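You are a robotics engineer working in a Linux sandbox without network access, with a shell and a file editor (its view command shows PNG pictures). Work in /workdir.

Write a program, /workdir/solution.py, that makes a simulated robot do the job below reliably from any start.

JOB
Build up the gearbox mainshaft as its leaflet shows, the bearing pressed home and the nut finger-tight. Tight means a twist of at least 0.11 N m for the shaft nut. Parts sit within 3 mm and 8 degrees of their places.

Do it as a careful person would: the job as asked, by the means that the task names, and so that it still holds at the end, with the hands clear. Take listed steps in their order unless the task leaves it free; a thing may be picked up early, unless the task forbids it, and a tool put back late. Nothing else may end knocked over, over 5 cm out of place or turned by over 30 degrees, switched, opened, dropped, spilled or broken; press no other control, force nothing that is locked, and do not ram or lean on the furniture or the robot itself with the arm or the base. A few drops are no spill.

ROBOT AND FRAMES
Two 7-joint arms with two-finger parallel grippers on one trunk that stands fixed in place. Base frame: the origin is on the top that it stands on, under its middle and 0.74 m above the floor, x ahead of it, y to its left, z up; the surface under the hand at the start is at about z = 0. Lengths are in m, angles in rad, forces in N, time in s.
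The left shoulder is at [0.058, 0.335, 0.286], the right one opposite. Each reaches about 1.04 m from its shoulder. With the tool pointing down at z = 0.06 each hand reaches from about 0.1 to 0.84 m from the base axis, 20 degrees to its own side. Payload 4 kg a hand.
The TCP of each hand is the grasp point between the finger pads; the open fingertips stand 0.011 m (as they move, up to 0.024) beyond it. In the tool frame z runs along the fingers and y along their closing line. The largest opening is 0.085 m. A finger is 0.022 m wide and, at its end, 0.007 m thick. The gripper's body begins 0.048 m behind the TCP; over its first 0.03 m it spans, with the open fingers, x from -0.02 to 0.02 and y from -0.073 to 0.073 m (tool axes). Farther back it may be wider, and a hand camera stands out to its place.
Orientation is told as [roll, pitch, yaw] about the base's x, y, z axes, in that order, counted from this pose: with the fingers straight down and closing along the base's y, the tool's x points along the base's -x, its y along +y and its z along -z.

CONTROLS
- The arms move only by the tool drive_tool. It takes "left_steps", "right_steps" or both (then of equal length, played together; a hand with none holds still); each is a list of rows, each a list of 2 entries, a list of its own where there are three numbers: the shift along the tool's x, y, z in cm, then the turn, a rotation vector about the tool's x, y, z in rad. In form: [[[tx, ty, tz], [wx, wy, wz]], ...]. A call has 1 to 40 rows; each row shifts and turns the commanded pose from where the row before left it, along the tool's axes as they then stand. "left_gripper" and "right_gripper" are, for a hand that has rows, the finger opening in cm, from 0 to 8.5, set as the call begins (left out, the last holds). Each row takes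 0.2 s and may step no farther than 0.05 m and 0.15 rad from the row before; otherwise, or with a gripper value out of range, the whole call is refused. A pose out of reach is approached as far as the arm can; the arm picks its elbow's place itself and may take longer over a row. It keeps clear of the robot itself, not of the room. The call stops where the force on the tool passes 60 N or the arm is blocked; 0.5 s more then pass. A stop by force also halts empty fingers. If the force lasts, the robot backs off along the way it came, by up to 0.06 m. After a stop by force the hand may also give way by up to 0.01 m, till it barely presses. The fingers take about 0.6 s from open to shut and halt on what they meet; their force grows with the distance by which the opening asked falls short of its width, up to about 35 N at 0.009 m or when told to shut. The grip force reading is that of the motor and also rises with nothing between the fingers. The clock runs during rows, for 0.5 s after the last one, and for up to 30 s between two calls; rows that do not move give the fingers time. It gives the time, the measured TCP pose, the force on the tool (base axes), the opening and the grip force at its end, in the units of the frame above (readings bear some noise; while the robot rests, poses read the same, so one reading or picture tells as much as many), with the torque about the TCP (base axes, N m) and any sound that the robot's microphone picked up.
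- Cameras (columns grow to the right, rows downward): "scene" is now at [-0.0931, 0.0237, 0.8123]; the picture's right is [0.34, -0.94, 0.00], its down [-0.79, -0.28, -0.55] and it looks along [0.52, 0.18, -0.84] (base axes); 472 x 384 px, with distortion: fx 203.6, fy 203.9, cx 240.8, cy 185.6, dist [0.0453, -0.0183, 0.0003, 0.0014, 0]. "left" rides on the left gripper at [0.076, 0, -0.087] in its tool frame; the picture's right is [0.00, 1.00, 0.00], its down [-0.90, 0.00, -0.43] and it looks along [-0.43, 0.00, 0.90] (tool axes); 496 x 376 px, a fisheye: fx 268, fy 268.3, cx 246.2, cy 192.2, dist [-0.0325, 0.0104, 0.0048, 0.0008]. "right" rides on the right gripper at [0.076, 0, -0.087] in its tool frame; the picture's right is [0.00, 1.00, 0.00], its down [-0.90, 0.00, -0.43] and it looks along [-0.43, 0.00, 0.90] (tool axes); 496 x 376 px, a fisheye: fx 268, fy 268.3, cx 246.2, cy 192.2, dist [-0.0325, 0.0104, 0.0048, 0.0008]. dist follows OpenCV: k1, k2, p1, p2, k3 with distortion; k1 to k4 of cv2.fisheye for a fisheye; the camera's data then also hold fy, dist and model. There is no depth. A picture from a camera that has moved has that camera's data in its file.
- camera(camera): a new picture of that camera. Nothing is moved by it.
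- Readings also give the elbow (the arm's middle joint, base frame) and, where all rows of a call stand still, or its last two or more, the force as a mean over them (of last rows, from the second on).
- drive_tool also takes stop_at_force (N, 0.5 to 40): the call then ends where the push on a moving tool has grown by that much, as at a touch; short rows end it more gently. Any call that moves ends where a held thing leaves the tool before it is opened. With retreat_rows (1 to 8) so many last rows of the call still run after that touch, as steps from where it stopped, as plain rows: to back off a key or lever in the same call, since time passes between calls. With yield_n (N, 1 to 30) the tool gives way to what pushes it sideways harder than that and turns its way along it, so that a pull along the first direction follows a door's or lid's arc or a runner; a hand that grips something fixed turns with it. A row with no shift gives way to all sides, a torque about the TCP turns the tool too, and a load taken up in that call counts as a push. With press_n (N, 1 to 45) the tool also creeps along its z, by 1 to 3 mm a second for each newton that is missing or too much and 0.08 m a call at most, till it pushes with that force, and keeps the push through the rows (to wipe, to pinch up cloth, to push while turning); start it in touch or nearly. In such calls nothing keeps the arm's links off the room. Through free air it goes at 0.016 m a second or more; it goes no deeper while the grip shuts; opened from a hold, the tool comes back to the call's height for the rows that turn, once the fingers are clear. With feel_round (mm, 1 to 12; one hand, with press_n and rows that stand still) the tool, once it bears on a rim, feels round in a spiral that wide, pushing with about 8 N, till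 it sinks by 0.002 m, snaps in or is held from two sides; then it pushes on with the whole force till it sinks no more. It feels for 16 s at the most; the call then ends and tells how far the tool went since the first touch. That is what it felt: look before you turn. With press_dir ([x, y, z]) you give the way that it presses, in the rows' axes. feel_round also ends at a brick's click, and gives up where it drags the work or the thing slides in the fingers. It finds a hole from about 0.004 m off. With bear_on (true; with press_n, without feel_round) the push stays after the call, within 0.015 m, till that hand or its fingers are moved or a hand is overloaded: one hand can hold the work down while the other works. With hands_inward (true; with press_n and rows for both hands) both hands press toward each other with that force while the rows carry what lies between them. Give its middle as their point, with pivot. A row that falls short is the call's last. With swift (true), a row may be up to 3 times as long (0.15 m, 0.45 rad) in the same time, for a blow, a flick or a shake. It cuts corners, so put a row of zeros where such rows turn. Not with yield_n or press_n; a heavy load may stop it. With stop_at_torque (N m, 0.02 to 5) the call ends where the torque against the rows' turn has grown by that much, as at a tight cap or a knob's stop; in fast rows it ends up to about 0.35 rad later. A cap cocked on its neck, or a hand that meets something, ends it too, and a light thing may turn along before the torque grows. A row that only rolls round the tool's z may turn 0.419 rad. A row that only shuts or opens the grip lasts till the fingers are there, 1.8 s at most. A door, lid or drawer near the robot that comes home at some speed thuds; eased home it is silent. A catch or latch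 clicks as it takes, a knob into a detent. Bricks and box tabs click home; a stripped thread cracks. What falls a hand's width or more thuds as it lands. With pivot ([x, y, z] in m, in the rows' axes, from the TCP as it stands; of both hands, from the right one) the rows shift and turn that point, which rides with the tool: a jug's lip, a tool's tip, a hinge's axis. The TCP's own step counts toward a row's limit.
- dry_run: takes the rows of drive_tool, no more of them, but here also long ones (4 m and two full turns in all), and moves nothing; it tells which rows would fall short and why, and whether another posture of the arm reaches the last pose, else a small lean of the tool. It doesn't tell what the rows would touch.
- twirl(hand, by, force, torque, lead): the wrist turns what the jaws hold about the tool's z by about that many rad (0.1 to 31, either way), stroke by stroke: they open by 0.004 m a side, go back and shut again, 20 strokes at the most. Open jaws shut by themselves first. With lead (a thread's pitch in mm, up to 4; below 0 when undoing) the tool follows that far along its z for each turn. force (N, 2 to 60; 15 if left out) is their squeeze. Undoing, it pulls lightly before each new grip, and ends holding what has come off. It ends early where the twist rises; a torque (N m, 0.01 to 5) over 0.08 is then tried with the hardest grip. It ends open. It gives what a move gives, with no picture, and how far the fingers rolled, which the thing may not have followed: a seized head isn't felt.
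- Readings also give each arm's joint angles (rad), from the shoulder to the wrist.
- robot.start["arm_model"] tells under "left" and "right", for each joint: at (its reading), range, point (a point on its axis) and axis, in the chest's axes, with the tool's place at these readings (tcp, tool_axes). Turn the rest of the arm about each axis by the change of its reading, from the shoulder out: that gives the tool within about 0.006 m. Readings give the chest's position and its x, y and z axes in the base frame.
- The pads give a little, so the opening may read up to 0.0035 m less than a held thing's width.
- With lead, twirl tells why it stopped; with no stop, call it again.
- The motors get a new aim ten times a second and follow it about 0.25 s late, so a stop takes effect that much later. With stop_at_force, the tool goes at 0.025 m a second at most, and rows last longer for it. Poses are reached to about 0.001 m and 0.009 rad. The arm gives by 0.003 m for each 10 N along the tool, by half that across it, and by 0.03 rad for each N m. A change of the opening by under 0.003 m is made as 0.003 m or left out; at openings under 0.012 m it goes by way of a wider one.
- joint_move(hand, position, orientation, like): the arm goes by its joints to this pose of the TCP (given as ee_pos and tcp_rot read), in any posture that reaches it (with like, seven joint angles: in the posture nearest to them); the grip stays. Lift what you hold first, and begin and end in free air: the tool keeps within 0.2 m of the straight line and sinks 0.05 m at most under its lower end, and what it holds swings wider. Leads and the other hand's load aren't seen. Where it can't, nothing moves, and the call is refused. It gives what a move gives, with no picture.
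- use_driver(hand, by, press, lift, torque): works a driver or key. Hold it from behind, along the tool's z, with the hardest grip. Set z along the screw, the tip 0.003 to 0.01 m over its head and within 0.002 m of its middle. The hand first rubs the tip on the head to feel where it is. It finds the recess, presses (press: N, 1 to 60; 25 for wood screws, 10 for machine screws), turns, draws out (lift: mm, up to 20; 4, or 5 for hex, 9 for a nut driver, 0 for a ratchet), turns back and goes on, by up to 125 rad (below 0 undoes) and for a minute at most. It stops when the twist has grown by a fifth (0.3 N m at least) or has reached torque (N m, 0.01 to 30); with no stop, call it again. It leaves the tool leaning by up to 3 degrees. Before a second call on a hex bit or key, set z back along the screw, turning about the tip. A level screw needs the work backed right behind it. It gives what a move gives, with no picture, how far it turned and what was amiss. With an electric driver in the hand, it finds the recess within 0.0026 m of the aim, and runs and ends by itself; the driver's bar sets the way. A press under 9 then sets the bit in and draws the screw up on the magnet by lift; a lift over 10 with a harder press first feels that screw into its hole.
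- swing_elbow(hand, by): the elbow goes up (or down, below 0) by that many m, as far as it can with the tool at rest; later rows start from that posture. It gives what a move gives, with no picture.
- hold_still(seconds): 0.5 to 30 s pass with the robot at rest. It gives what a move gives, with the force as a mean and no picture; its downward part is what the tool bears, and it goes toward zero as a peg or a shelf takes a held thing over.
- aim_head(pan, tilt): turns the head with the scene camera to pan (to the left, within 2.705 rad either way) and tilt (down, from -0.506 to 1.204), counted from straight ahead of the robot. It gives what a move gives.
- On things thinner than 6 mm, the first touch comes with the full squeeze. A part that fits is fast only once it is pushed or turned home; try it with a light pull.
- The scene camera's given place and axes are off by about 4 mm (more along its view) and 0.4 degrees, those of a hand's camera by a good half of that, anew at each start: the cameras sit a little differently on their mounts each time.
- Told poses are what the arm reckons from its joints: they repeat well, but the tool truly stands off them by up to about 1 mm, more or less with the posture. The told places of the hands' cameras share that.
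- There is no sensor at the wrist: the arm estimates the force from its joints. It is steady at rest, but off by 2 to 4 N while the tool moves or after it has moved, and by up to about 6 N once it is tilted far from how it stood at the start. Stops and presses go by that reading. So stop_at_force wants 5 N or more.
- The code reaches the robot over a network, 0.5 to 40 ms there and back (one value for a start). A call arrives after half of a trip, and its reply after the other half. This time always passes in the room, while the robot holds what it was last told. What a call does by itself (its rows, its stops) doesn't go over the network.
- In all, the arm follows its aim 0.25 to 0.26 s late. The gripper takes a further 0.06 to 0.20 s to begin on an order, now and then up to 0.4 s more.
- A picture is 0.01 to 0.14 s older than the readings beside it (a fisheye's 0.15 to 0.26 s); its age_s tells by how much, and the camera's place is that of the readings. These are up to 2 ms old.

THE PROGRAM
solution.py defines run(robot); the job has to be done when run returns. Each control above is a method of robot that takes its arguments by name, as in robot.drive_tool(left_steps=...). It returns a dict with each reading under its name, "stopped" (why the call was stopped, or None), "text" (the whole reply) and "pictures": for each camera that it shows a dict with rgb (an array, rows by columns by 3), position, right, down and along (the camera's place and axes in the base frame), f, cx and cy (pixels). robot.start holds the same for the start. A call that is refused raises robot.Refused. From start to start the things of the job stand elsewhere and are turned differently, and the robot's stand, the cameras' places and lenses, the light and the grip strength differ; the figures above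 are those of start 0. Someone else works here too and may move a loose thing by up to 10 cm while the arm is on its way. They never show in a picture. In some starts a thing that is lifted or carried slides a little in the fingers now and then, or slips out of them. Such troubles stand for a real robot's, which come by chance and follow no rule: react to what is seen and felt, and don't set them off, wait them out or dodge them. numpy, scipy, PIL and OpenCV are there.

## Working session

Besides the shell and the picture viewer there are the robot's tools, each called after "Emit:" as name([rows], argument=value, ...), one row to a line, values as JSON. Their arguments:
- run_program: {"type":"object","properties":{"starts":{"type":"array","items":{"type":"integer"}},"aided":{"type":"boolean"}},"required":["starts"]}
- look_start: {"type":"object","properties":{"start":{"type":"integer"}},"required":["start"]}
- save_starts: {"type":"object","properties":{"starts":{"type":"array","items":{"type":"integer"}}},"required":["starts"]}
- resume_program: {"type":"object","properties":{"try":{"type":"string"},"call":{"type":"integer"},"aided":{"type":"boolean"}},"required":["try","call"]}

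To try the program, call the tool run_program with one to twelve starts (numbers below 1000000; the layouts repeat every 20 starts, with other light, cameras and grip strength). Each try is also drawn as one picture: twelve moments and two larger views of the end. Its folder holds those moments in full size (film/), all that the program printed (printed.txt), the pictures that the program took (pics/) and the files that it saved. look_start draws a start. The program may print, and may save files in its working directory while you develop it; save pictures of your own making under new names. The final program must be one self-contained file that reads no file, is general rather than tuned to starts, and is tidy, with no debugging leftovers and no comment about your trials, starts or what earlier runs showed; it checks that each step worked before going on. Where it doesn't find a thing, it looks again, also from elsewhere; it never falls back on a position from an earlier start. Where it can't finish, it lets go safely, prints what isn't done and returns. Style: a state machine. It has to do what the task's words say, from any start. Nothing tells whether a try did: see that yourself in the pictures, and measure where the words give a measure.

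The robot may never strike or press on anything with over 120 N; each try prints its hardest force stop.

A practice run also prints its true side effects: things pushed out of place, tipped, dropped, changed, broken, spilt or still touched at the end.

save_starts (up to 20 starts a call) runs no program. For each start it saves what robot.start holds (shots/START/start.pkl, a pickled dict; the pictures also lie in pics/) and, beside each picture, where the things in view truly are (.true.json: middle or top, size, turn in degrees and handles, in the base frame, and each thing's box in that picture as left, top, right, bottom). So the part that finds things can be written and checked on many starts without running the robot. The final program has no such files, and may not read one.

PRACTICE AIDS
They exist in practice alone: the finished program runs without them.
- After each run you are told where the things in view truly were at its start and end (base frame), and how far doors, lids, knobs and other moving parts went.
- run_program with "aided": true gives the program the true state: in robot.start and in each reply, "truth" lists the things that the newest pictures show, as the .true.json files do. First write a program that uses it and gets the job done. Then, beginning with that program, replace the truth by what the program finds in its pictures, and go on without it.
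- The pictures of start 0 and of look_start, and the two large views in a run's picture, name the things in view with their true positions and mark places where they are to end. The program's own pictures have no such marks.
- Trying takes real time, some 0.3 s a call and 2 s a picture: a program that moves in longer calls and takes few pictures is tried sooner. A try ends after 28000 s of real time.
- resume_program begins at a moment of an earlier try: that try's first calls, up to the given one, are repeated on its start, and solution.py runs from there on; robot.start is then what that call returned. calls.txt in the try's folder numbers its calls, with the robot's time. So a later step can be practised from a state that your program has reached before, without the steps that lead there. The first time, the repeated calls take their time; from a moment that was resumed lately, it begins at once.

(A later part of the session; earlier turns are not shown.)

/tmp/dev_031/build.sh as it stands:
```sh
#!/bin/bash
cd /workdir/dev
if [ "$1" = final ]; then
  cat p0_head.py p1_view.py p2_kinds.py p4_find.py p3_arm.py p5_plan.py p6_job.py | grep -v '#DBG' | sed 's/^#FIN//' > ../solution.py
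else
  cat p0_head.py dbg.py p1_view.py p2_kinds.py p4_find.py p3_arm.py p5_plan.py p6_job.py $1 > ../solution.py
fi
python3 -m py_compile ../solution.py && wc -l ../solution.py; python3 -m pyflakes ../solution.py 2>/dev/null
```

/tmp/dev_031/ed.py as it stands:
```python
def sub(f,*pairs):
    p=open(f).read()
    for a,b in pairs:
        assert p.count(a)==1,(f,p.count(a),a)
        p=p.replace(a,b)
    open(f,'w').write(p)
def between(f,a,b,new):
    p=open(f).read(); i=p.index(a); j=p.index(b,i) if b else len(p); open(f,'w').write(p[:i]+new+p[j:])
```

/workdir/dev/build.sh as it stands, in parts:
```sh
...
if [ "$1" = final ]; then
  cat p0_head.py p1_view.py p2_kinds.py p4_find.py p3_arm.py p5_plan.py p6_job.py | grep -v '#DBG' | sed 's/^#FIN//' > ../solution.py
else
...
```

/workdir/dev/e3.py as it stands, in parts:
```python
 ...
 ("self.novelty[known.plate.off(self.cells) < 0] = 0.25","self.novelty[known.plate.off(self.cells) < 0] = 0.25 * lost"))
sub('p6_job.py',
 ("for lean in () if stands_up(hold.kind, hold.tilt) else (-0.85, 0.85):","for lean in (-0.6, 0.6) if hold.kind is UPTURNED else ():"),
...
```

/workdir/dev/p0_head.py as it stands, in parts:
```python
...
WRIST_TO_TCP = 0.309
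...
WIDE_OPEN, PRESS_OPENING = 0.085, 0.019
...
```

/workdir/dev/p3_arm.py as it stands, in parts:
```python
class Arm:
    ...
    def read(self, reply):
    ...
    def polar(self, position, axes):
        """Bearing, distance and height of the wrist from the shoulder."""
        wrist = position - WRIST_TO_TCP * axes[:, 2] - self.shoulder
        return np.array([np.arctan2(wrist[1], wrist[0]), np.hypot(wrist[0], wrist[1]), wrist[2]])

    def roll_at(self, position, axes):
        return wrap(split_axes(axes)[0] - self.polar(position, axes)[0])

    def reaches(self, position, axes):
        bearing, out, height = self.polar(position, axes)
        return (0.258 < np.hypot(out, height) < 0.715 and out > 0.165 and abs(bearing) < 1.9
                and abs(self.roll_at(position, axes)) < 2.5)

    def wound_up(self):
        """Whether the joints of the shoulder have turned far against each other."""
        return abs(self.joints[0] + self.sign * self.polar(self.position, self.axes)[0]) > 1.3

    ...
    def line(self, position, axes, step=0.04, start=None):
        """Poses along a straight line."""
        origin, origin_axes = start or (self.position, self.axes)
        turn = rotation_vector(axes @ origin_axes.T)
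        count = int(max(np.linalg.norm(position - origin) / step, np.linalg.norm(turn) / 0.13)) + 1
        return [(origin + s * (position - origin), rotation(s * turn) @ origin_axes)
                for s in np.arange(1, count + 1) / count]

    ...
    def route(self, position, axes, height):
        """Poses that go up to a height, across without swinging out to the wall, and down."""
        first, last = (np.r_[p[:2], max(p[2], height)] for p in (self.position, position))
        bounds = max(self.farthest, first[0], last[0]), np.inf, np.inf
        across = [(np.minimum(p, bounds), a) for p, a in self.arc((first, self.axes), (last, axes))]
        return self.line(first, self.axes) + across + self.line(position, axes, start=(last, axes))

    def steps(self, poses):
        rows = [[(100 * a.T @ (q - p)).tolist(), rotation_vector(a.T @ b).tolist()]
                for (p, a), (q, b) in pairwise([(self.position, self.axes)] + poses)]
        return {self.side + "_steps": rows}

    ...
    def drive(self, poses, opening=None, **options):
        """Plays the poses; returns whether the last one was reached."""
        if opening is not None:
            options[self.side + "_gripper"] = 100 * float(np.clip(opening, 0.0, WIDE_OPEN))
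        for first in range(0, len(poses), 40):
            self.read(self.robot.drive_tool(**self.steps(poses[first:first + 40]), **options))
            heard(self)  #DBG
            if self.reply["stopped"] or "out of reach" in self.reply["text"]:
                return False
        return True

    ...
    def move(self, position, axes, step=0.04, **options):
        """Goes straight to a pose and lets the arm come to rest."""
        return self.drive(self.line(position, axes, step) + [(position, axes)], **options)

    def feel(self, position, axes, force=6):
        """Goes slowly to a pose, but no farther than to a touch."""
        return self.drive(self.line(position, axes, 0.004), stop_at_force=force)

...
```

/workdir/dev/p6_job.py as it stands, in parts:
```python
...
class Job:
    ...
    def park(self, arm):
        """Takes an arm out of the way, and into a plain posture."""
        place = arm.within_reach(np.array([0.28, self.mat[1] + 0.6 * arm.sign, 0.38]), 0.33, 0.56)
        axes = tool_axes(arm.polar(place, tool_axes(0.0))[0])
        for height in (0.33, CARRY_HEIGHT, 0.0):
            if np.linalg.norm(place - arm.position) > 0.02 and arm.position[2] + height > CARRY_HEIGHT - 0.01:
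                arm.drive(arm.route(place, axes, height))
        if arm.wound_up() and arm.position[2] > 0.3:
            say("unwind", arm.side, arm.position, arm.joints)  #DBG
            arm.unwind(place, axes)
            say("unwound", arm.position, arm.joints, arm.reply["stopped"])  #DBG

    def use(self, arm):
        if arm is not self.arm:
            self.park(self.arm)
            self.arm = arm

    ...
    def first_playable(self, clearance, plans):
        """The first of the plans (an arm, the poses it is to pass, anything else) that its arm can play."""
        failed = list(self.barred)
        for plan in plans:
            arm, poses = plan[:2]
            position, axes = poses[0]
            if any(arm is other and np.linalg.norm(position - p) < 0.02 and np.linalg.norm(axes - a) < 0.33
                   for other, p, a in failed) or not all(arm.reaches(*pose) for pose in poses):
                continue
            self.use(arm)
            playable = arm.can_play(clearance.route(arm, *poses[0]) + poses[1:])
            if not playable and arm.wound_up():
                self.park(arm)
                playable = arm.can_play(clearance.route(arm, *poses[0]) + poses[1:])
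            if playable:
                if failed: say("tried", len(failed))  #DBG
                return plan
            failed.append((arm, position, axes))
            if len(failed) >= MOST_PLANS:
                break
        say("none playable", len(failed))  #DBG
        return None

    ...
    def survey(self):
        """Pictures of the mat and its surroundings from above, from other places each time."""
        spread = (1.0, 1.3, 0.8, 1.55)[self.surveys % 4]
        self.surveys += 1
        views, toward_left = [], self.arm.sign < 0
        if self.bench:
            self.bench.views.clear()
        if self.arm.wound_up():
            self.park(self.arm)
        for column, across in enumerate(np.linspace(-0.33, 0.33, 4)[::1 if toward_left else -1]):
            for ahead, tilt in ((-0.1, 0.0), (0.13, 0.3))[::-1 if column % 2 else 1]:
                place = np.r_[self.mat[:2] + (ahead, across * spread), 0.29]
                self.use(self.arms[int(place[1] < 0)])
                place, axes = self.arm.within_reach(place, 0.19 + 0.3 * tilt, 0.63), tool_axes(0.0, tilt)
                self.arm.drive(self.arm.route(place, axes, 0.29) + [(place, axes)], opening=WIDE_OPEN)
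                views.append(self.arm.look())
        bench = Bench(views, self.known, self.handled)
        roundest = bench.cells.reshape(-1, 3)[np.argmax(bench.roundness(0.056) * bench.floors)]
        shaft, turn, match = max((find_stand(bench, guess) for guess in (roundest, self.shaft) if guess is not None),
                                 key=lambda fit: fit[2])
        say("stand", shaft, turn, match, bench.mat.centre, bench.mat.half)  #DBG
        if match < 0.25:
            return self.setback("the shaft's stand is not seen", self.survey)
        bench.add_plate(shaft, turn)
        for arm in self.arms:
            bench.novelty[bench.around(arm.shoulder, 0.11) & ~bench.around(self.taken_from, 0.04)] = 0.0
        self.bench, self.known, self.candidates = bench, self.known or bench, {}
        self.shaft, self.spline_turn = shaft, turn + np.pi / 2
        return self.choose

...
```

Emit:
run_program(starts=[283,263,272,261,262], aided=true)

```text
start 283: the program ran to its end; ended at 1860 s after 1080 calls; force stops 0; side effects: none; picture: runs/048_start283/film.png
truly, at the start (base frame, m): thrust collar middle [0.358, 0.244, 0.015], turned -104.0 degrees; bronze bush middle [0.29, -0.085, 0.02], turned 155.0 degrees; large golden gear middle [0.194, 0.139, 0.019], turned -152.0 degrees; thrust collar middle [0.41, 0.223, 0.022], turned -90.0 degrees; double sliding gear middle [0.278, 0.34, 0.02], turned 5.0 degrees; thrust collar middle [0.358, -0.163, 0.015], turned -93.0 degrees; bronze bush middle [0.373, -0.054, 0.02], turned -53.0 degrees; black gear middle [0.143, -0.046, 0.014], turned -88.0 degrees; small splined gear middle [0.293, 0.185, 0.019], turned 47.0 degrees; thrust collar middle [0.41, -0.185, 0.022],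 turned -90.0 degrees; seal sleeve middle [0.297, -0.163, 0.017], turned -133.0 degrees; ball bearing middle [0.217, 0.261, 0.018], turned -148.0 degrees; shaft nut middle [0.313, -0.294, 0.006], turned 170.0 degrees; spark plug middle [0.437, 0.392, 0.048], turned -90.0 degrees; mainshaft leaflet middle [0.571, -0.002, 0.133], turned -90.0 degrees; burnt armature middle [0.39, -0.304, 0.06], turned -90.0 degrees
truly, at the end (base frame, m): thrust collar middle [0.358, 0.244, 0.015], turned -104.0 degrees; bronze bush middle [0.29, -0.085, 0.02], turned 155.0 degrees; large golden gear middle [0.194, 0.139, 0.019], turned -152.0 degrees; thrust collar middle [0.41, 0.223, 0.022], turned -90.0 degrees; double sliding gear middle [0.278, 0.34, 0.02], turned 5.0 degrees; thrust collar middle [0.358, -0.163, 0.015], turned -93.0 degrees; bronze bush middle [0.373, -0.054, 0.02], turned -53.0 degrees; black gear middle [0.138, -0.043, 0.007], turned -80.0 degrees; small splined gear middle [0.293, 0.185, 0.019], turned 47.0 degrees; thrust collar middle [0.41, -0.185, 0.022], turned -90.0 degrees; seal sleeve middle [0.297, -0.163, 0.017], turned -133.0 degrees; ball bearing middle [0.217, 0.258, 0.018], turned -148.0 degrees; shaft nut middle [0.313, 0.055, 0.188], turned -72.0 degrees; starter case middle [0.305, -0.535, 0.071], turned -90.0 degrees; new armature middle [0.39, -0.376, 0.06], turned -90.0 degrees; blue inlet camshaft middle [0.402, 0.835, 0.034], turned -90.0 degrees
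something else|slides over th|slipped out of|slides over th|slipped out of|a finger met s|slipped out of|slides over th|slipped out of|THREAD TAKES (0.192, 60.0) 0 20
slides over th|slipped out of|THREAD TAKES (0.192, 58.0) 0 9
slipped out of|something else|slipped out of|a finger met s|slides over th|The mainshaft is built up.

start 263: the program ran to its end; ended at 1117 s after 640 calls; force stops 0; side effects: none; picture: runs/048_start263/film.png
truly, at the start (base frame, m): thrust collar middle [0.358, 0.244, 0.015], turned -104.0 degrees; bronze bush middle [0.291, -0.085, 0.02], turned 156.0 degrees; large golden gear middle [0.194, 0.139, 0.019], turned -151.0 degrees; thrust collar middle [0.41, 0.223, 0.022], turned -90.0 degrees; double sliding gear middle [0.278, 0.34, 0.02], turned 5.0 degrees; thrust collar middle [0.358, -0.163, 0.015], turned -93.0 degrees; bronze bush middle [0.373, -0.054, 0.02], turned -53.0 degrees; black gear middle [0.143, -0.046, 0.014], turned -88.0 degrees; small splined gear middle [0.293, 0.185, 0.019], turned 47.0 degrees; thrust collar middle [0.41, -0.185, 0.022], turned -90.0 degrees; seal sleeve middle [0.297, -0.163, 0.017], turned -133.0 degrees; ball bearing middle [0.217, 0.261, 0.018], turned -148.0 degrees; shaft nut middle [0.313, -0.294, 0.006], turned 170.0 degrees; mainshaft leaflet middle [0.571, -0.001, 0.133], turned -90.0 degrees; burnt armature middle [0.39, -0.304, 0.06], turned -90.0 degrees; spark plug middle [0.437, 0.392, 0.048], turned -90.0 degrees
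truly, at the end (base frame, m): thrust collar middle [0.358, 0.244, 0.015], turned -104.0 degrees; bronze bush middle [0.291, -0.085, 0.02], turned 156.0 degrees; large golden gear middle [0.194, 0.139, 0.019], turned -151.0 degrees; thrust collar middle [0.41, 0.223, 0.022], turned -90.0 degrees; double sliding gear middle [0.278, 0.34, 0.02], turned 5.0 degrees; thrust collar middle [0.358, -0.163, 0.015], turned -93.0 degrees; bronze bush middle [0.373, -0.054, 0.02], turned -53.0 degrees; black gear middle [0.143, -0.046, 0.014], turned -88.0 degrees; small splined gear middle [0.293, 0.185, 0.019], turned 47.0 degrees; thrust collar middle [0.41, -0.185, 0.022], turned -90.0 degrees; seal sleeve middle [0.297, -0.163, 0.017], turned -133.0 degrees; ball bearing middle [0.217, 0.261, 0.018], turned -148.0 degrees; shaft nut middle [0.314, 0.048, 0.188], turned -141.0 degrees; starter case middle [0.305, -0.535, 0.071], turned -90.0 degrees; new armature middle [0.39, -0.376, 0.06], turned -90.0 degrees; cam carrier middle [0.305, 0.49, 0.009], turned -90.0 degrees
slides over th|THREAD TAKES (0.192, 180.0) 0 6
slides over th|THREAD TAKES (0.192, 178.0) 0 7
slides over th|The mainshaft is built up.

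start 272: the program ran to its end; ended at 1283 s after 764 calls; force stops 0; side effects: none; picture: runs/048_start272/film.png
truly, at the start (base frame, m): thrust collar middle [0.346, 0.478, 0.015], turned -69.0 degrees; bronze bush middle [0.404, 0.159, 0.02], turned 8.0 degrees; large golden gear middle [0.51, 0.232, 0.015], turned 141.0 degrees; thrust collar middle [0.46, 0.423, 0.022], turned -90.0 degrees; double sliding gear middle [0.277, 0.395, 0.029], turned 119.0 degrees; thrust collar middle [0.46, 0.077, 0.022], turned -90.0 degrees; bronze bush middle [0.201, 0.242, 0.013], turned 35.0 degrees; black gear middle [0.53, -0.017, 0.007], turned 170.0 degrees; small splined gear middle [0.266, 0.293, 0.019], turned 46.0 degrees; thrust collar middle [0.423, 0.015, 0.015], turned -91.0 degrees; seal sleeve middle [0.455, 0.139, 0.017], turned 54.0 degrees; ball bearing middle [0.377, 0.365, 0.018], turned 18.0 degrees; shaft nut middle [0.26, 0.205, 0.018], turned 59.0 degrees; burnt armature middle [0.44, -0.104, 0.06], turned -90.0 degrees; new armature middle [0.44, -0.176, 0.06], turned -90.0 degrees; end cover middle [0.295, -0.11, 0.014], turned -90.0 degrees
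truly, at the end (base frame, m): thrust collar middle [0.346, 0.478, 0.015], turned -69.0 degrees; bronze bush middle [0.404, 0.159, 0.02], turned 8.0 degrees; large golden gear middle [0.51, 0.232, 0.015], turned 141.0 degrees; thrust collar middle [0.46, 0.423, 0.022], turned -90.0 degrees; double sliding gear middle [0.277, 0.395, 0.029], turned 119.0 degrees; thrust collar middle [0.46, 0.077, 0.022], turned -90.0 degrees; bronze bush middle [0.201, 0.242, 0.013], turned 35.0 degrees; black gear middle [0.53, -0.017, 0.007], turned 170.0 degrees; small splined gear middle [0.266, 0.293, 0.019], turned 46.0 degrees; thrust collar middle [0.423, 0.015, 0.015], turned -91.0 degrees; seal sleeve middle [0.455, 0.139, 0.017], turned 54.0 degrees; ball bearing middle [0.377, 0.365, 0.018], turned 18.0 degrees; shaft nut middle [0.368, 0.252, 0.188], turned -124.0 degrees; starter case middle [0.355, -0.335, 0.071], turned -90.0 degrees; new armature middle [0.44, -0.176, 0.06], turned -90.0 degrees; starter motor leaflet middle [0.659, -0.335, 0.133], turned -90.0 degrees
slipped out of|slipped out of|slides over th|THREAD TAKES (0.192, -60.0) 0 9
slides over th|THREAD TAKES (0.192, -1.0) 0 7
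slides over th|the grip is no|has been moved|The mainshaft is built up.

start 261: the program ran to its end; ended at 1564 s after 881 calls; force stops 1, the hardest at 60 N; side effects: none; picture: runs/048_start261/film.png
truly, at the start (base frame, m): thrust collar middle [0.36, 0.485, 0.022], turned -90.0 degrees; bronze bush middle [0.149, 0.363, 0.02], turned 39.0 degrees; large golden gear middle [0.25, 0.41, 0.019], turned -117.0 degrees; thrust collar middle [0.36, 0.423, 0.022], turned -90.0 degrees; double sliding gear middle [0.094, 0.43, 0.02], turned -2.0 degrees; thrust collar middle [0.308, 0.122, 0.015], turned -119.0 degrees; bronze bush middle [0.126, 0.183, 0.02], turned 77.0 degrees; black gear middle [0.159, 0.073, 0.019], turned 131.0 degrees; small splined gear middle [0.279, 0.057, 0.019], turned 155.0 degrees; thrust collar middle [0.36, 0.015, 0.022], turned -90.0 degrees; seal sleeve middle [0.336, 0.34, 0.017], turned 161.0 degrees; ball bearing middle [0.145, 0.292, 0.018], turned -167.0 degrees; shaft nut middle [0.533, 0.027, 0.006], turned -117.0 degrees; spark plug middle [0.387, 0.592, 0.048], turned -90.0 degrees; dowel pin middle [0.387, 0.63, 0.021], turned -90.0 degrees; dowel pin middle [0.387, 0.668, 0.021], turned -90.0 degrees
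truly, at the end (base frame, m): thrust collar middle [0.36, 0.485, 0.022], turned -90.0 degrees; bronze bush middle [0.149, 0.363, 0.02], turned 39.0 degrees; large golden gear middle [0.25, 0.41, 0.019], turned -117.0 degrees; thrust collar middle [0.36, 0.423, 0.022], turned -90.0 degrees; double sliding gear middle [0.094, 0.43, 0.02], turned -2.0 degrees; thrust collar middle [0.308, 0.122, 0.015], turned -119.0 degrees; bronze bush middle [0.126, 0.183, 0.02], turned 77.0 degrees; black gear middle [0.159, 0.073, 0.019], turned 131.0 degrees; small splined gear middle [0.223, 0.081, 0.019], turned 152.0 degrees; thrust collar middle [0.36, 0.015, 0.022], turned -90.0 degrees; seal sleeve middle [0.334, 0.34, 0.017], turned 162.0 degrees; ball bearing middle [0.145, 0.292, 0.018], turned -167.0 degrees; shaft nut middle [0.263, 0.251, 0.188], turned 111.0 degrees; starter motor leaflet middle [0.559, -0.335, 0.133], turned -90.0 degrees; starter case middle [0.255, -0.335, 0.071], turned -90.0 degrees; new armature middle [0.34, -0.176, 0.06], turned -90.0 degrees
something else|the grip is no|no way to look|out of reach|out of reach|a move was ref|something else|something else|something else|slides over th|slipped out of|THREAD TAKES (0.192, 120.0) 0 16
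slipped out of|slides over th|THREAD TAKES (0.192, 0.0) 0 6
slipped out of|a finger met s|slides over th|The mainshaft is built up.

start 262: the program ran to its end; ended at 1008 s after 577 calls; force stops 0; side effects: none; picture: runs/048_start262/film.png
truly, at the start (base frame, m): thrust collar middle [0.385, 0.229, 0.015], turned -98.0 degrees; bronze bush middle [0.511, -0.203, 0.008], turned -94.0 degrees; large golden gear middle [0.354, 0.137, 0.019], turned -69.0 degrees; thrust collar middle [0.46, 0.173, 0.022], turned -90.0 degrees; double sliding gear middle [0.287, -0.192, 0.029], turned 77.0 degrees; thrust collar middle [0.361, -0.222, 0.015], turned -69.0 degrees; bronze bush middle [0.47, -0.07, 0.02], turned 97.0 degrees; black gear middle [0.384, -0.125, 0.019], turned -128.0 degrees; small splined gear middle [0.52, 0.115, 0.007], turned -9.0 degrees; thrust collar middle [0.46, -0.235, 0.022], turned -90.0 degrees; seal sleeve middle [0.268, 0.149, 0.017], turned -53.0 degrees; ball bearing middle [0.11, 0.052, 0.006], turned 126.0 degrees; shaft nut middle [0.484, 0.046, 0.018], turned -50.0 degrees; spark plug middle [0.487, 0.342, 0.048], turned -90.0 degrees; dowel pin middle [0.487, 0.38, 0.021], turned -90.0 degrees; gearbox mainshaft middle [0.365, 0.0, 0.104], turned -90.0 degrees
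truly, at the end (base frame, m): thrust collar middle [0.385, 0.229, 0.015], turned -98.0 degrees; bronze bush middle [0.511, -0.203, 0.008], turned -94.0 degrees; large golden gear middle [0.354, 0.137, 0.019], turned -69.0 degrees; thrust collar middle [0.46, 0.173, 0.022], turned -90.0 degrees; double sliding gear middle [0.287, -0.192, 0.029], turned 77.0 degrees; thrust collar middle [0.361, -0.222, 0.015], turned -69.0 degrees; bronze bush middle [0.47, -0.07, 0.02], turned 97.0 degrees; black gear middle [0.384, -0.125, 0.019], turned -128.0 degrees; small splined gear middle [0.52, 0.115, 0.007], turned -9.0 degrees; thrust collar middle [0.46, -0.235, 0.022], turned -90.0 degrees; seal sleeve middle [0.268, 0.149, 0.017], turned -53.0 degrees; ball bearing middle [0.11, 0.052, 0.006], turned 126.0 degrees; shaft nut middle [0.367, 0.008, 0.188], turned -8.0 degrees; starter case middle [0.355, -0.585, 0.071], turned -90.0 degrees; new armature middle [0.44, -0.426, 0.06], turned -90.0 degrees; brush plate middle [0.295, -0.455, 0.006], turned -90.0 degrees
slipped out of|THREAD TAKES (0.192, -60.0) 0 3
slides over th|THREAD TAKES (0.192, 0.0) 0 7
slides over th|The mainshaft is built up.
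```

```bash
cd /workdir/runs; grep -h "lowest elbows" 048*/debug.txt; grep -c "^ *elbow" 048*/debug.txt; grep -h "^ *elbow" 048*/debug.txt | head -12 | tr '\n' ';' | sed 's/  */ /g'; echo; grep -v SLID 048_start261/debug.txt | sed -n '14,75p' | cut -c1-230 | sed 's/ real=.*//; s/12 shaft nut//'
```

```text
     lowest elbows [0.488, 0.4971, 0.5062, 0.5181, 0.527, 0.5319]
     lowest elbows [0.407, 0.455, 0.4563, 0.4581, 0.4659, 0.469]
     lowest elbows [0.3489, 0.3621, 0.3781, 0.3849, 0.3891, 0.4019]
     lowest elbows [0.4899, 0.4979, 0.4991, 0.5129, 0.5209, 0.5269]
     lowest elbows [0.378, 0.385, 0.3991, 0.4181, 0.4741, 0.4791]
048_start261/debug.txt:0
048_start262/debug.txt:1
048_start263/debug.txt:9
048_start272/debug.txt:0
048_start283/debug.txt:4
 elbow 0.407 0.522 0.497; elbow 0.385 0.518 2.909; elbow 0.389 0.521 1.388; elbow 0.403 0.52 2.819; elbow 0.378 0.517 0.846; elbow 0.41 0.522 2.012; elbow 0.349 0.512 1.346; elbow 0.402 0.514 2.745; elbow 0.362 0.516 0.84; elbow 0.409 0.522 2.009; elbow 0.399 0.515 1.562; elbow 0.378 0.518 2.609;
     look merit 0.3 [0.337 0.339 0.024] tilt 38 err [-196.1  312.4   18.1] true tilt 0
     SETBACK something else lies there
[] choose t=64
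[] inspect t=64
     grasp left [0.338 0.349 0.043] heading -1.51 tilt 0.6 U lean 0.6 cost 19.5
     from [0.338 0.417 0.077] cost 0.02 effort 0.952
     look merit 0.33 [0.336 0.339 0.024] tilt 38 err [-197.3  312.1   17.5] true tilt 0
[] approach t=68
     grasp left [0.339 0.348 0.048] heading 1.3 tilt 0.6 U lean 0.07 cost 18.4
     hover merit 0.25 [0.336 0.339 0.022] tilt 35 err [-197.3  312.3   15.5] true tilt 0
     grasp left [0.337 0.347 0.046] heading 1.48 tilt 0.6 U lean 0.03 cost 18.2
[] take t=76
     closed 0.0
     SETBACK the grip is not as wide as the part
[] survey t=85
     ! [0.503 0.572 0.363]  ['left hand out of reach, approached as far as the arm can: row 20 (row 20: joint 1 at its end (1 is at the shoulder); short by 0.02 m and 0.017 rad)']
     ! [0.503 0.573 0.363]  ['left hand out of reach, approached as far as the arm can: row 2 (row 2: joint 1 at its end (1 is at the shoulder); short by 0.035 m and 0.052 rad)']
     ! [0.503 0.574 0.364]  ['left hand out of reach, approached as far as the arm can: row 2 (row 2: joint 1 at its end (1 is at the shoulder); short by 0.035 m and 0.052 rad)']
     unwind left [0.503 0.574 0.364] [-3.067, -0.771, -1.567, 1.145, -0.915, 1.834, 0.386]
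     unwound [0.28  0.838 0.38 ] [-1.127, 0.62, 0.101, 0.754, -0.065, 1.768, 0.045] None
     stand [0.266 0.249 0.196] 0.002 0.636 [0.257 0.25  0.   ] [0.14 0.27]
[] choose t=121
     candidates [0.36, 0.2, 0.16, 0.13, 0.12]
[] inspect t=121
     grasp left [0.53  0.021 0.03 ] heading 1.02 tilt 0.6 U lean 0.6 cost 20.3
     from [ 0.496 -0.039  0.064] cost 0.0 effort 0.951
     look merit 0.37 [0.534 0.027 0.01 ] tilt 21 err [ 0.8 -0.1  3.8] true tilt 0
[] approach t=141
     grasp left [0.531 0.027 0.035] heading -0.99 tilt -0.6 U lean 0.25 cost 18.6
     hover merit 0.43 [0.532 0.028 0.004] tilt 0 err [-0.7  1.3 -2.1] true tilt 0
     grasp left [0.529 0.021 0.028] heading 1.16 tilt 0.6 U lean 0.6 cost 32.0
     hover merit 0.46 [0.532 0.028 0.006] tilt 0 err [-0.7  1.3 -0.3] true tilt 0
     grasp left [0.529 0.021 0.03 ] heading 1.12 tilt 0.6 U lean 0.6 cost 25.9
[] take t=157
     closed 0.022 off [ 0.826 -0.426  0.035] hold [-4.2 -0.  20.2] 0.595
[] set_down t=166
     set down [0.212 0.041 0.012]
     ! [ 0.184 -0.007  0.056]  ['left hand out of reach, approached as far as the arm can: row 3 (row 3: the arm would meet the other arm; short by 0.007 m and 0.0 rad)']
[] inspect t=182
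     ! [ 0.184 -0.007  0.106]  ["left hand out of reach, approached as far as the arm can: row 2 (row 2: the arm would meet the robot's body; short by 0.028 m and 0.0 rad)"]
     ! [ 0.184 -0.007  0.106]  ["left hand out of reach, approached as far as the arm can: row 1 (row 1: the arm would meet the robot's body; short by 0.036 m and 0.0 rad)"]
     ! [ 0.184 -0.007  0.106]  ["left hand out of reach, approached as far as the arm can: row 1 (row 1: the arm would meet the robot's body; short by 0.037 m and 0.0 rad)"]
     ! [ 0.184 -0.007  0.106]  ["left hand out of reach, approached as far as the arm can: row 1 (row 1: the arm would meet the robot's body; short by 0.036 m and 0.0 rad)"]
     tried 7
     grasp right [0.22  0.041 0.042] heading 0.0 tilt -0.6 U lean 0.6 cost 26.3
     tried 1
     from [0.139 0.022 0.076] cost 0.0 effort 0.965
     ! [0.14  0.022 0.105] stopped in row 21 (right hand): the force on the tool passed its limit at 60 N (the readings are from after the stop) (hand on the other arm); the commanded pos []
     SETBACK no way to look at it
[] choose t=192
[] inspect t=192
     ! [0.141 0.023 0.11 ]  ['right hand out of reach, approached as far as the arm can: row 1 (row 1: the arm would meet the other arm; short by 0.034 m and 0.0 rad)']
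     ! [0.141 0.023 0.11 ]  ['right hand out of reach, approached as far as the arm can: row 1 (row 1: the arm would meet the other arm; short by 0.035 m and 0.0 rad)']
     none playable 10
     SETBACK out of reach
[] choose t=194
[] inspect t=194
     none playable 4
     SETBACK out of reach
[] survey t=194
     ! [ 0.191 -0.044  0.133]  ['left hand out of reach, approached as far as the arm can: row 3 (row 3: the arm would meet the other arm; short by 0.034 m and 0.0 rad)']
     ! [ 0.191 -0.044  0.133]  ['left hand out of reach, approached as far as the arm can: row 1 (row 1: the arm would meet the other arm; short by 0.039 m and 0.0 rad)']
```

```bash
cd /workdir/dev; cat > /tmp/e.py <<'EOF'
from ed import *
sub('p3_arm.py',
('''        bearing, out, height = self.polar(position, axes)
        return (0.258 < np.hypot(out, height) < 0.715 and out > 0.165 and abs(bearing) < 1.9
                and abs(self.roll_at(position, axes)) < 2.5)
''','''        """Whether a pose is in easy reach, without the arm wrapping round the trunk."""
        bearing, out, height = self.polar(position, axes)
        wrist = position - WRIST_TO_TCP * axes[:, 2]
        return (0.258 < np.hypot(out, height) < 0.715 and out > 0.165 and abs(bearing) < 1.9
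                and wrist[0] + self.sign * wrist[1] > 0.05 and abs(self.roll_at(position, axes)) < 2.5)
'''))
sub('p6_job.py',
('''                arm.drive(arm.route(place, axes, height))
''','''                if not arm.drive(arm.route(place, axes, height)) and "would meet" in arm.reply["text"]:
                    arm.move(arm.position + [0.04, 0.0, 0.03], arm.axes)
'''),
('''            self.use(arm)
            playable = arm.can_play''','''            self.use(arm)
            if any(other is not arm and np.linalg.norm(other.position - position) < 0.2 for other in self.arms):
                continue
            playable = arm.can_play'''),
('''                self.arm.drive(self.arm.route(place, axes, 0.29) + [(place, axes)], opening=WIDE_OPEN)
''','''                if not self.arm.go_over(place, axes) and self.arm.wound_up():
                    self.park(self.arm)
                    self.arm.go_over(place, axes)
'''))
sub('p3_arm.py',
('''    def feel(self, position''','''    def go_over(self, position, axes):
        """Goes to a pose high over the bench, with the fingers wide open."""
        return self.drive(self.route(position, axes, position[2]) + [(position, axes)], opening=WIDE_OPEN)

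    def feel(self, position'''))
EOF
PYTHONPATH=. python3 /tmp/e.py; grep -v SLID ../runs/048_start261/debug.txt | grep -A3 -B3 "refused" | cut -c1-250; cat t_drop.py
```

```text
     grasp left [0.319 0.356 0.048] heading -0.63 tilt -0.4 ENDS lean 0.41 cost 127.7
     tried 1
     from [0.287 0.282 0.205] cost 0.326 effort 3.387
     SETBACK a move was refused: row 1 steps farther than a row can; nothing moved
[12 shaft nut] survey t=226 real=165 pic=30 mem=393
     stand [0.267 0.248 0.196] 0.003 0.631 [0.257 0.251 0.   ] [0.14  0.271]
[12 shaft nut] choose t=257 real=183 pic=38 mem=410

class Odd(Job):
    """Lets parts go at a random point of the carry."""
    done = set()
    def travel(self, clearance, position, axes, **options):
        rnd = np.random.default_rng(int(1e6 * abs(self.arm.position[0])) + self.step)
        if not self.hold or self.step in self.done: return super().travel(clearance, position, axes, **options)
        self.done.add(self.step)
        if rnd.random() > 0.6: return super().travel(clearance, position, axes, **options)
        poses = clearance.route(self.arm, position, axes)
        self.arm.drive(poses[:rnd.integers(2, len(poses) + 1)])
        self.arm.wait(3, opening=self.kind.opening); self.arm.wait(opening=0.0)
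        say('DROPPED at', self.arm.position); self.drop = self.kind.name
        return False

    def setback(self, why, state, weight=1):
        if time.time() - T0 > 2400: raise SystemExit('too long')
        say("SETBACK", why); self.setbacks += weight
        return state if self.setbacks <= MOST_SETBACKS else self.give_up

    def next_step(self):
        if self.setbacks: print(self.step, self.kind.name[:9], 'x', self.setbacks, end='; ')
        return super().next_step()


def run(robot):
    try:
        Odd(robot).run()
    finally:
        dump()
```

```bash
cd /workdir/dev; cat > /tmp/e.py <<'EOF'
from ed import *
sub('p3_arm.py',
('''        for first in range(0, len(poses), 40):
            self.read(self.robot.drive_tool(**self.steps(poses[first:first + 40]), **options))
''','''        for first in range(0, len(poses), 38):
            played = self.line(*poses[first], 0.048) + poses[first + 1:first + 38]
            self.read(self.robot.drive_tool(**self.steps(played), **options))
'''))
EOF
PYTHONPATH=. python3 /tmp/e.py; ./build.sh t_drop.py
```

```text
1634 ../solution.py
```

Emit:
run_program(starts=[302,303,308,314,317,319], aided=true)

```text
start 302: the program ran to its end; ended at 1545 s after 1010 calls; force stops 0; side effects: ms pinion was dropped, not set down; ms slider was dropped, not set down; ms gear was dropped, not set down; picture: runs/049_start302/film.png
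truly, at the start (base frame, m): thrust collar middle [0.385, 0.229, 0.015], turned -98.0 degrees; bronze bush middle [0.511, -0.203, 0.008], turned -94.0 degrees; large golden gear middle [0.354, 0.137, 0.019], turned -69.0 degrees; thrust collar middle [0.46, 0.173, 0.022], turned -90.0 degrees; double sliding gear middle [0.287, -0.192, 0.029], turned 77.0 degrees; thrust collar middle [0.361, -0.222, 0.015], turned -69.0 degrees; bronze bush middle [0.47, -0.07, 0.02], turned 97.0 degrees; black gear middle [0.384, -0.125, 0.019], turned -128.0 degrees; small splined gear middle [0.52, 0.115, 0.007], turned -9.0 degrees; thrust collar middle [0.46, -0.235, 0.022], turned -90.0 degrees; seal sleeve middle [0.268, 0.149, 0.017], turned -53.0 degrees; ball bearing middle [0.11, 0.052, 0.006], turned 126.0 degrees; shaft nut middle [0.484, 0.046, 0.018], turned -50.0 degrees; spark plug middle [0.487, 0.342, 0.048], turned -90.0 degrees; dowel pin middle [0.487, 0.38, 0.021], turned -90.0 degrees; gearbox mainshaft middle [0.365, 0.0, 0.104], turned -90.0 degrees
truly, at the end (base frame, m): large golden gear middle [0.364, -0.001, 0.071], turned -60.0 degrees; double sliding gear middle [0.365, 0.0, 0.102], turned 89.0 degrees; black gear middle [0.366, 0.0, 0.132], turned 152.0 degrees; small splined gear middle [0.365, 0.0, 0.147], turned -30.0 degrees; seal sleeve middle [0.365, 0.0, 0.178], turned -49.0 degrees; ball bearing middle [0.365, 0.0, 0.167], turned 106.0 degrees; shaft nut middle [0.365, 0.0, 0.188], turned 59.0 degrees; starter case middle [0.355, -0.585, 0.071], turned -90.0 degrees; new armature middle [0.44, -0.426, 0.06], turned -90.0 degrees; brush plate middle [0.295, -0.455, 0.006], turned -90.0 degrees; cam carrier middle [0.355, 0.44,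 0.009], turned -90.0 degrees; blue inlet camshaft middle [0.452, 0.785, 0.034], turned -90.0 degrees; cam carrier middle [0.355, 0.388, 0.009], turned -90.0 degrees; carrier nut middle [0.24, 0.38, 0.006], turned -90.0 degrees; burnt armature middle [0.44, -0.354, 0.06], turned -90.0 degrees; end cover middle [0.295, -0.36, 0.014], turned -90.0 degrees
0 thrust co x 1; 1 bronze bu x 1; 4 double sl x 7; 6 bronze bu x 8; 7 black gea x 2; 8 small spl x 1; 10 ball bear x 1; 11 seal slee x 1; The mainshaft is built up.

start 303: the program ran to its end; ended at 1866 s after 1105 calls; force stops 0; side effects: ms pinion was dropped, not set down; ms gear was dropped, not set down; ms bearing was dropped, not set down; picture: runs/049_start303/film.png
truly, at the start (base frame, m): thrust collar middle [0.358, 0.244, 0.015], turned -104.0 degrees; bronze bush middle [0.291, -0.085, 0.02], turned 156.0 degrees; large golden gear middle [0.194, 0.139, 0.019], turned -151.0 degrees; thrust collar middle [0.41, 0.223, 0.022], turned -90.0 degrees; double sliding gear middle [0.278, 0.34, 0.02], turned 5.0 degrees; thrust collar middle [0.358, -0.163, 0.015], turned -93.0 degrees; bronze bush middle [0.373, -0.054, 0.02], turned -53.0 degrees; black gear middle [0.143, -0.046, 0.014], turned -88.0 degrees; small splined gear middle [0.293, 0.185, 0.019], turned 47.0 degrees; thrust collar middle [0.41, -0.185, 0.022], turned -90.0 degrees; seal sleeve middle [0.297, -0.163, 0.017], turned -133.0 degrees; ball bearing middle [0.217, 0.261, 0.018], turned -148.0 degrees; shaft nut middle [0.313, -0.294, 0.006], turned 170.0 degrees; burnt armature middle [0.39, -0.304, 0.06], turned -90.0 degrees; new armature middle [0.39, -0.376, 0.06], turned -90.0 degrees; mainshaft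 leaflet middle [0.571, -0.001, 0.133], turned -90.0 degrees
truly, at the end (base frame, m): thrust collar middle [0.315, 0.05, 0.082], turned 80.0 degrees; large golden gear middle [0.315, 0.05, 0.071], turned 139.0 degrees; double sliding gear middle [0.315, 0.05, 0.102], turned 89.0 degrees; black gear middle [0.315, 0.049, 0.132], turned 59.0 degrees; small splined gear middle [0.315, 0.05, 0.147], turned -149.0 degrees; thrust collar middle [0.315, 0.05, 0.157], turned -79.0 degrees; ball bearing middle [0.315, 0.05, 0.167], turned -25.0 degrees; shaft nut middle [0.315, 0.05, 0.188], turned -60.0 degrees; starter case middle [0.305, -0.535, 0.071], turned -90.0 degrees; new armature middle [0.39, -0.376, 0.06], turned -90.0 degrees; cam carrier middle [0.305, 0.49, 0.009], turned -90.0 degrees; brush plate middle [0.245, -0.405, 0.006], turned -90.0 degrees; blue inlet camshaft middle [0.402, 0.835, 0.034], turned -90.0 degrees; burnt armature middle [0.39, -0.304, 0.06], turned -90.0 degrees; cam carrier middle [0.305, 0.438, 0.009], turned -90.0 degrees; starter motor leaflet middle [0.609, -0.535, 0.133], turned -90.0 degrees
0 thrust co x 1; 1 bronze bu x 1; 3 thrust co x 1; 4 double sl x 2; 5 thrust co x 1; 6 bronze bu x 1; 7 black gea x 2; 8 small spl x 2; 9 thrust co x 2; 10 ball bear x 7; The mainshaft is built up.

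start 308: the program ran to its end; ended at 1630 s after 948 calls; force stops 0; side effects: none; picture: runs/049_start308/film.png
truly, at the start (base frame, m): thrust collar middle [0.268, 0.113, 0.015], turned -130.0 degrees; bronze bush middle [0.116, -0.024, 0.02], turned 49.0 degrees; large golden gear middle [0.08, 0.167, 0.007], turned -108.0 degrees; thrust collar middle [0.313, 0.208, 0.015], turned -58.0 degrees; double sliding gear middle [0.173, 0.182, 0.029], turned 169.0 degrees; thrust collar middle [0.299, -0.218, 0.015], turned -81.0 degrees; bronze bush middle [0.435, 0.131, 0.008], turned 89.0 degrees; black gear middle [0.289, -0.146, 0.019], turned -116.0 degrees; small splined gear middle [0.183, -0.118, 0.019], turned 75.0 degrees; thrust collar middle [0.36, -0.235, 0.022], turned -90.0 degrees; seal sleeve middle [0.388, -0.047, 0.017], turned 156.0 degrees; ball bearing middle [0.273, 0.275, 0.016], turned -174.0 degrees; shaft nut middle [0.192, -0.185, 0.018], turned -100.0 degrees; spark plug middle [0.387, 0.342, 0.048], turned -90.0 degrees; mainshaft leaflet middle [0.562, -0.028, 0.133], turned -90.0 degrees; burnt armature middle [0.34, -0.354, 0.06], turned -90.0 degrees
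truly, at the end (base frame, m): large golden gear middle [0.264, 0.0, 0.071], turned 12.0 degrees; double sliding gear middle [0.265, 0.0, 0.102], turned -149.0 degrees; black gear middle [0.266, 0.0, 0.132], turned -121.0 degrees; small splined gear middle [0.265, 0.0, 0.147], turned 149.0 degrees; seal sleeve middle [0.265, 0.0, 0.178], turned -72.0 degrees; ball bearing middle [0.265, 0.0, 0.167], turned 73.0 degrees; shaft nut middle [0.265, 0.0, 0.188], turned 119.0 degrees; starter case middle [0.255, -0.585, 0.071], turned -90.0 degrees; new armature middle [0.34, -0.426, 0.06], turned -90.0 degrees; starter motor leaflet middle [0.559, -0.585, 0.133], turned -90.0 degrees; cylinder head leaflet middle [0.558, 0.58, 0.133], turned -90.0 degrees; cam carrier middle [0.255, 0.44, 0.009], turned -90.0 degrees; burnt armature middle [0.34, -0.354, 0.06], turned -90.0 degrees; brush plate middle [0.195, -0.455, 0.006], turned -90.0 degrees; dowel pin middle [0.387, 0.418, 0.021], turned -90.0 degrees; cam carrier middle [0.255, 0.388, 0.009], turned -90.0 degrees
0 thrust co x 4; 1 bronze bu x 1; 2 large gol x 1; 3 thrust co x 1; 4 double sl x 3; 5 thrust co x 1; 6 bronze bu x 1; 8 small spl x 1; 10 ball bear x 1; 12 shaft nut x 3; The mainshaft is built up.

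start 314: the program ran to its end; ended at 1199 s after 753 calls; force stops 0; side effects: none; picture: runs/049_start314/film.png
truly, at the start (base frame, m): thrust collar middle [0.36, 0.485, 0.022], turned -87.0 degrees; bronze bush middle [0.224, 0.415, 0.02], turned 180.0 degrees; large golden gear middle [0.291, 0.435, 0.019], turned -8.0 degrees; thrust collar middle [0.333, 0.352, 0.015], turned -56.0 degrees; double sliding gear middle [0.272, 0.088, 0.029], turned 67.0 degrees; thrust collar middle [0.353, 0.143, 0.015], turned -103.0 degrees; bronze bush middle [0.376, 0.222, 0.02], turned 129.0 degrees; black gear middle [0.121, 0.242, 0.019], turned 70.0 degrees; small splined gear middle [0.082, 0.045, 0.007], turned -4.0 degrees; thrust collar middle [0.36, 0.015, 0.022], turned -90.0 degrees; seal sleeve middle [0.42, 0.309, 0.005], turned 122.0 degrees; ball bearing middle [0.204, 0.347, 0.018], turned 92.0 degrees; shaft nut middle [0.148, 0.08, 0.018], turned -107.0 degrees; burnt armature middle [0.34, -0.104, 0.06], turned -90.0 degrees; spark plug middle [0.387, 0.592, 0.048], turned -90.0 degrees; mainshaft leaflet middle [0.564, 0.214, 0.133], turned -88.0 degrees
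truly, at the end (base frame, m): thrust collar middle [0.233, 0.278, 0.036], turned 123.0 degrees; large golden gear middle [0.265, 0.25, 0.071], turned -6.0 degrees; double sliding gear middle [0.265, 0.25, 0.102], turned 90.0 degrees; thrust collar middle [0.265, 0.25, 0.082], turned 163.0 degrees; black gear middle [0.266, 0.249, 0.132], turned 17.0 degrees; small splined gear middle [0.265, 0.25, 0.147], turned -32.0 degrees; seal sleeve middle [0.42, 0.309, 0.005], turned 122.0 degrees; ball bearing middle [0.204, 0.347, 0.018], turned 92.0 degrees; shaft nut middle [0.148, 0.08, 0.018], turned -107.0 degrees; starter motor leaflet middle [0.559, -0.335, 0.133], turned -90.0 degrees; new armature middle [0.34, -0.176, 0.06], turned -90.0 degrees; starter case middle [0.255, -0.335, 0.071], turned -90.0 degrees; cylinder head leaflet middle [0.559, 0.83, 0.133], turned -90.0 degrees; cam carrier middle [0.255, 0.69, 0.009], turned -90.0 degrees; burnt armature middle [0.34, -0.104, 0.06], turned -90.0 degrees; cam carrier middle [0.255, 0.638, 0.009], turned -90.0 degrees
3 thrust co x 1; 5 thrust co x 2; 6 bronze bu x 1; 7 black gea x 2; 8 small spl x 1; Not done: thrust collar, ball bearing, seal sleeve, shaft nut

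start 317: the program ran to its end; ended at 1639 s after 1014 calls; force stops 0; side effects: ms bearing was dropped, not set down; ms pinion was dropped, not set down; ms slider was dropped, not set down; ms gear was dropped, not set down; picture: runs/049_start317/film.png
truly, at the start (base frame, m): thrust collar middle [0.41, 0.585, 0.022], turned -90.0 degrees; bronze bush middle [0.431, 0.341, 0.02], turned -29.0 degrees; large golden gear middle [0.295, 0.515, 0.019], turned -158.0 degrees; thrust collar middle [0.356, 0.439, 0.015], turned -91.0 degrees; double sliding gear middle [0.494, 0.622, 0.017], turned -56.0 degrees; thrust collar middle [0.41, 0.177, 0.022], turned -90.0 degrees; bronze bush middle [0.186, 0.354, 0.02], turned -60.0 degrees; black gear middle [0.148, 0.18, 0.014], turned -115.0 degrees; small splined gear middle [0.327, 0.144, 0.019], turned -88.0 degrees; thrust collar middle [0.41, 0.115, 0.022], turned -90.0 degrees; seal sleeve middle [0.453, 0.253, 0.011], turned 54.0 degrees; ball bearing middle [0.321, 0.206, 0.018], turned 25.0 degrees; shaft nut middle [0.412, 0.473, 0.018], turned 134.0 degrees; burnt armature middle [0.39, -0.004, 0.06], turned -90.0 degrees; new armature middle [0.39, -0.076, 0.06], turned -90.0 degrees; armature stand middle [0.39, -0.04, 0.015], turned -90.0 degrees
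truly, at the end (base frame, m): large golden gear middle [0.314, 0.351, 0.071], turned -12.0 degrees; double sliding gear middle [0.314, 0.35, 0.102], turned 32.0 degrees; thrust collar middle [0.314, 0.35, 0.082], turned -91.0 degrees; black gear middle [0.313, 0.35, 0.132], turned -73.0 degrees; small splined gear middle [0.314, 0.35, 0.147], turned -31.0 degrees; thrust collar middle [0.314, 0.35, 0.157], turned 50.0 degrees; seal sleeve middle [0.313, 0.35, 0.178], turned 136.0 degrees; ball bearing middle [0.314, 0.35, 0.167], turned -26.0 degrees; shaft nut middle [0.314, 0.35, 0.188], turned -119.0 degrees; new armature middle [0.39, -0.076, 0.06], turned -90.0 degrees; starter case middle [0.305, -0.235, 0.071], turned -90.0 degrees; starter motor leaflet middle [0.609, -0.235, 0.133], turned -90.0 degrees; cam carrier middle [0.305, 0.79, 0.009], turned -90.0 degrees; burnt armature middle [0.39, -0.004, 0.06], turned -90.0 degrees; cam carrier middle [0.305, 0.738, 0.009], turned -90.0 degrees; carrier nut middle [0.19, 0.73, 0.006], turned -90.0 degrees
1 bronze bu x 2; 2 large gol x 1; 4 double sl x 3; 6 bronze bu x 4; 7 black gea x 1; 8 small spl x 2; 9 thrust co x 1; 10 ball bear x 1; 11 seal slee x 1; 12 shaft nut x 1; The mainshaft is built up.

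start 319: the program ran to its end; ended at 1976 s after 1223 calls; force stops 0; side effects: ms pinion was dropped, not set down; ms slider was dropped, not set down; ms gear was dropped, not set down; picture: runs/049_start319/film.png
truly, at the start (base frame, m): thrust collar middle [0.31, 0.22, 0.015], turned -75.0 degrees; bronze bush middle [0.13, 0.129, 0.008], turned -112.0 degrees; large golden gear middle [0.437, 0.01, 0.019], turned -151.0 degrees; thrust collar middle [0.341, 0.144, 0.015], turned -115.0 degrees; double sliding gear middle [0.313, -0.07, 0.029], turned 43.0 degrees; thrust collar middle [0.399, -0.074, 0.015], turned -79.0 degrees; bronze bush middle [0.397, -0.245, 0.008], turned -114.0 degrees; black gear middle [0.176, -0.186, 0.019], turned -123.0 degrees; small splined gear middle [0.211, 0.137, 0.019], turned 14.0 degrees; thrust collar middle [0.374, -0.177, 0.015], turned -101.0 degrees; seal sleeve middle [0.213, -0.014, 0.017], turned 5.0 degrees; ball bearing middle [0.363, 0.366, 0.013], turned -47.0 degrees; shaft nut middle [0.307, -0.174, 0.018], turned -34.0 degrees; gearbox mainshaft middle [0.315, 0.05, 0.104], turned -90.0 degrees; mainshaft leaflet middle [0.612, 0.014, 0.133], turned -92.0 degrees; burnt armature middle [0.39, -0.304, 0.06], turned -90.0 degrees
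truly, at the end (base frame, m): large golden gear middle [0.316, 0.051, 0.071], turned -155.0 degrees; double sliding gear middle [0.317, 0.051, 0.102], turned 26.0 degrees; black gear middle [0.316, 0.051, 0.132], turned -31.0 degrees; small splined gear middle [0.317, 0.051, 0.147], turned -33.0 degrees; seal sleeve middle [0.317, 0.051, 0.178], turned 16.0 degrees; ball bearing middle [0.317, 0.052, 0.167], turned -94.0 degrees; shaft nut middle [0.317, 0.052, 0.188], turned 117.0 degrees; starter case middle [0.305, -0.535, 0.071], turned -90.0 degrees; new armature middle [0.39, -0.376, 0.06], turned -90.0 degrees; cam carrier middle [0.305, 0.49, 0.009], turned -90.0 degrees; brush plate middle [0.245, -0.405, 0.006], turned -90.0 degrees; burnt armature middle [0.39, -0.304, 0.06], turned -90.0 degrees; cam carrier middle [0.305, 0.438, 0.009], turned -90.0 degrees; starter motor leaflet middle [0.609, -0.535, 0.133], turned -90.0 degrees; dowel pin middle [0.437, 0.468, 0.021], turned -90.0 degrees; cylinder head leaflet middle [0.608, 0.63, 0.133], turned -90.0 degrees
1 bronze bu x 2; 2 large gol x 1; 3 thrust co x 3; 4 double sl x 1; 6 bronze bu x 10; 7 black gea x 1; 8 small spl x 1; 9 thrust co x 1; 10 ball bear x 1; 12 shaft nut x 6; The mainshaft is built up.
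```

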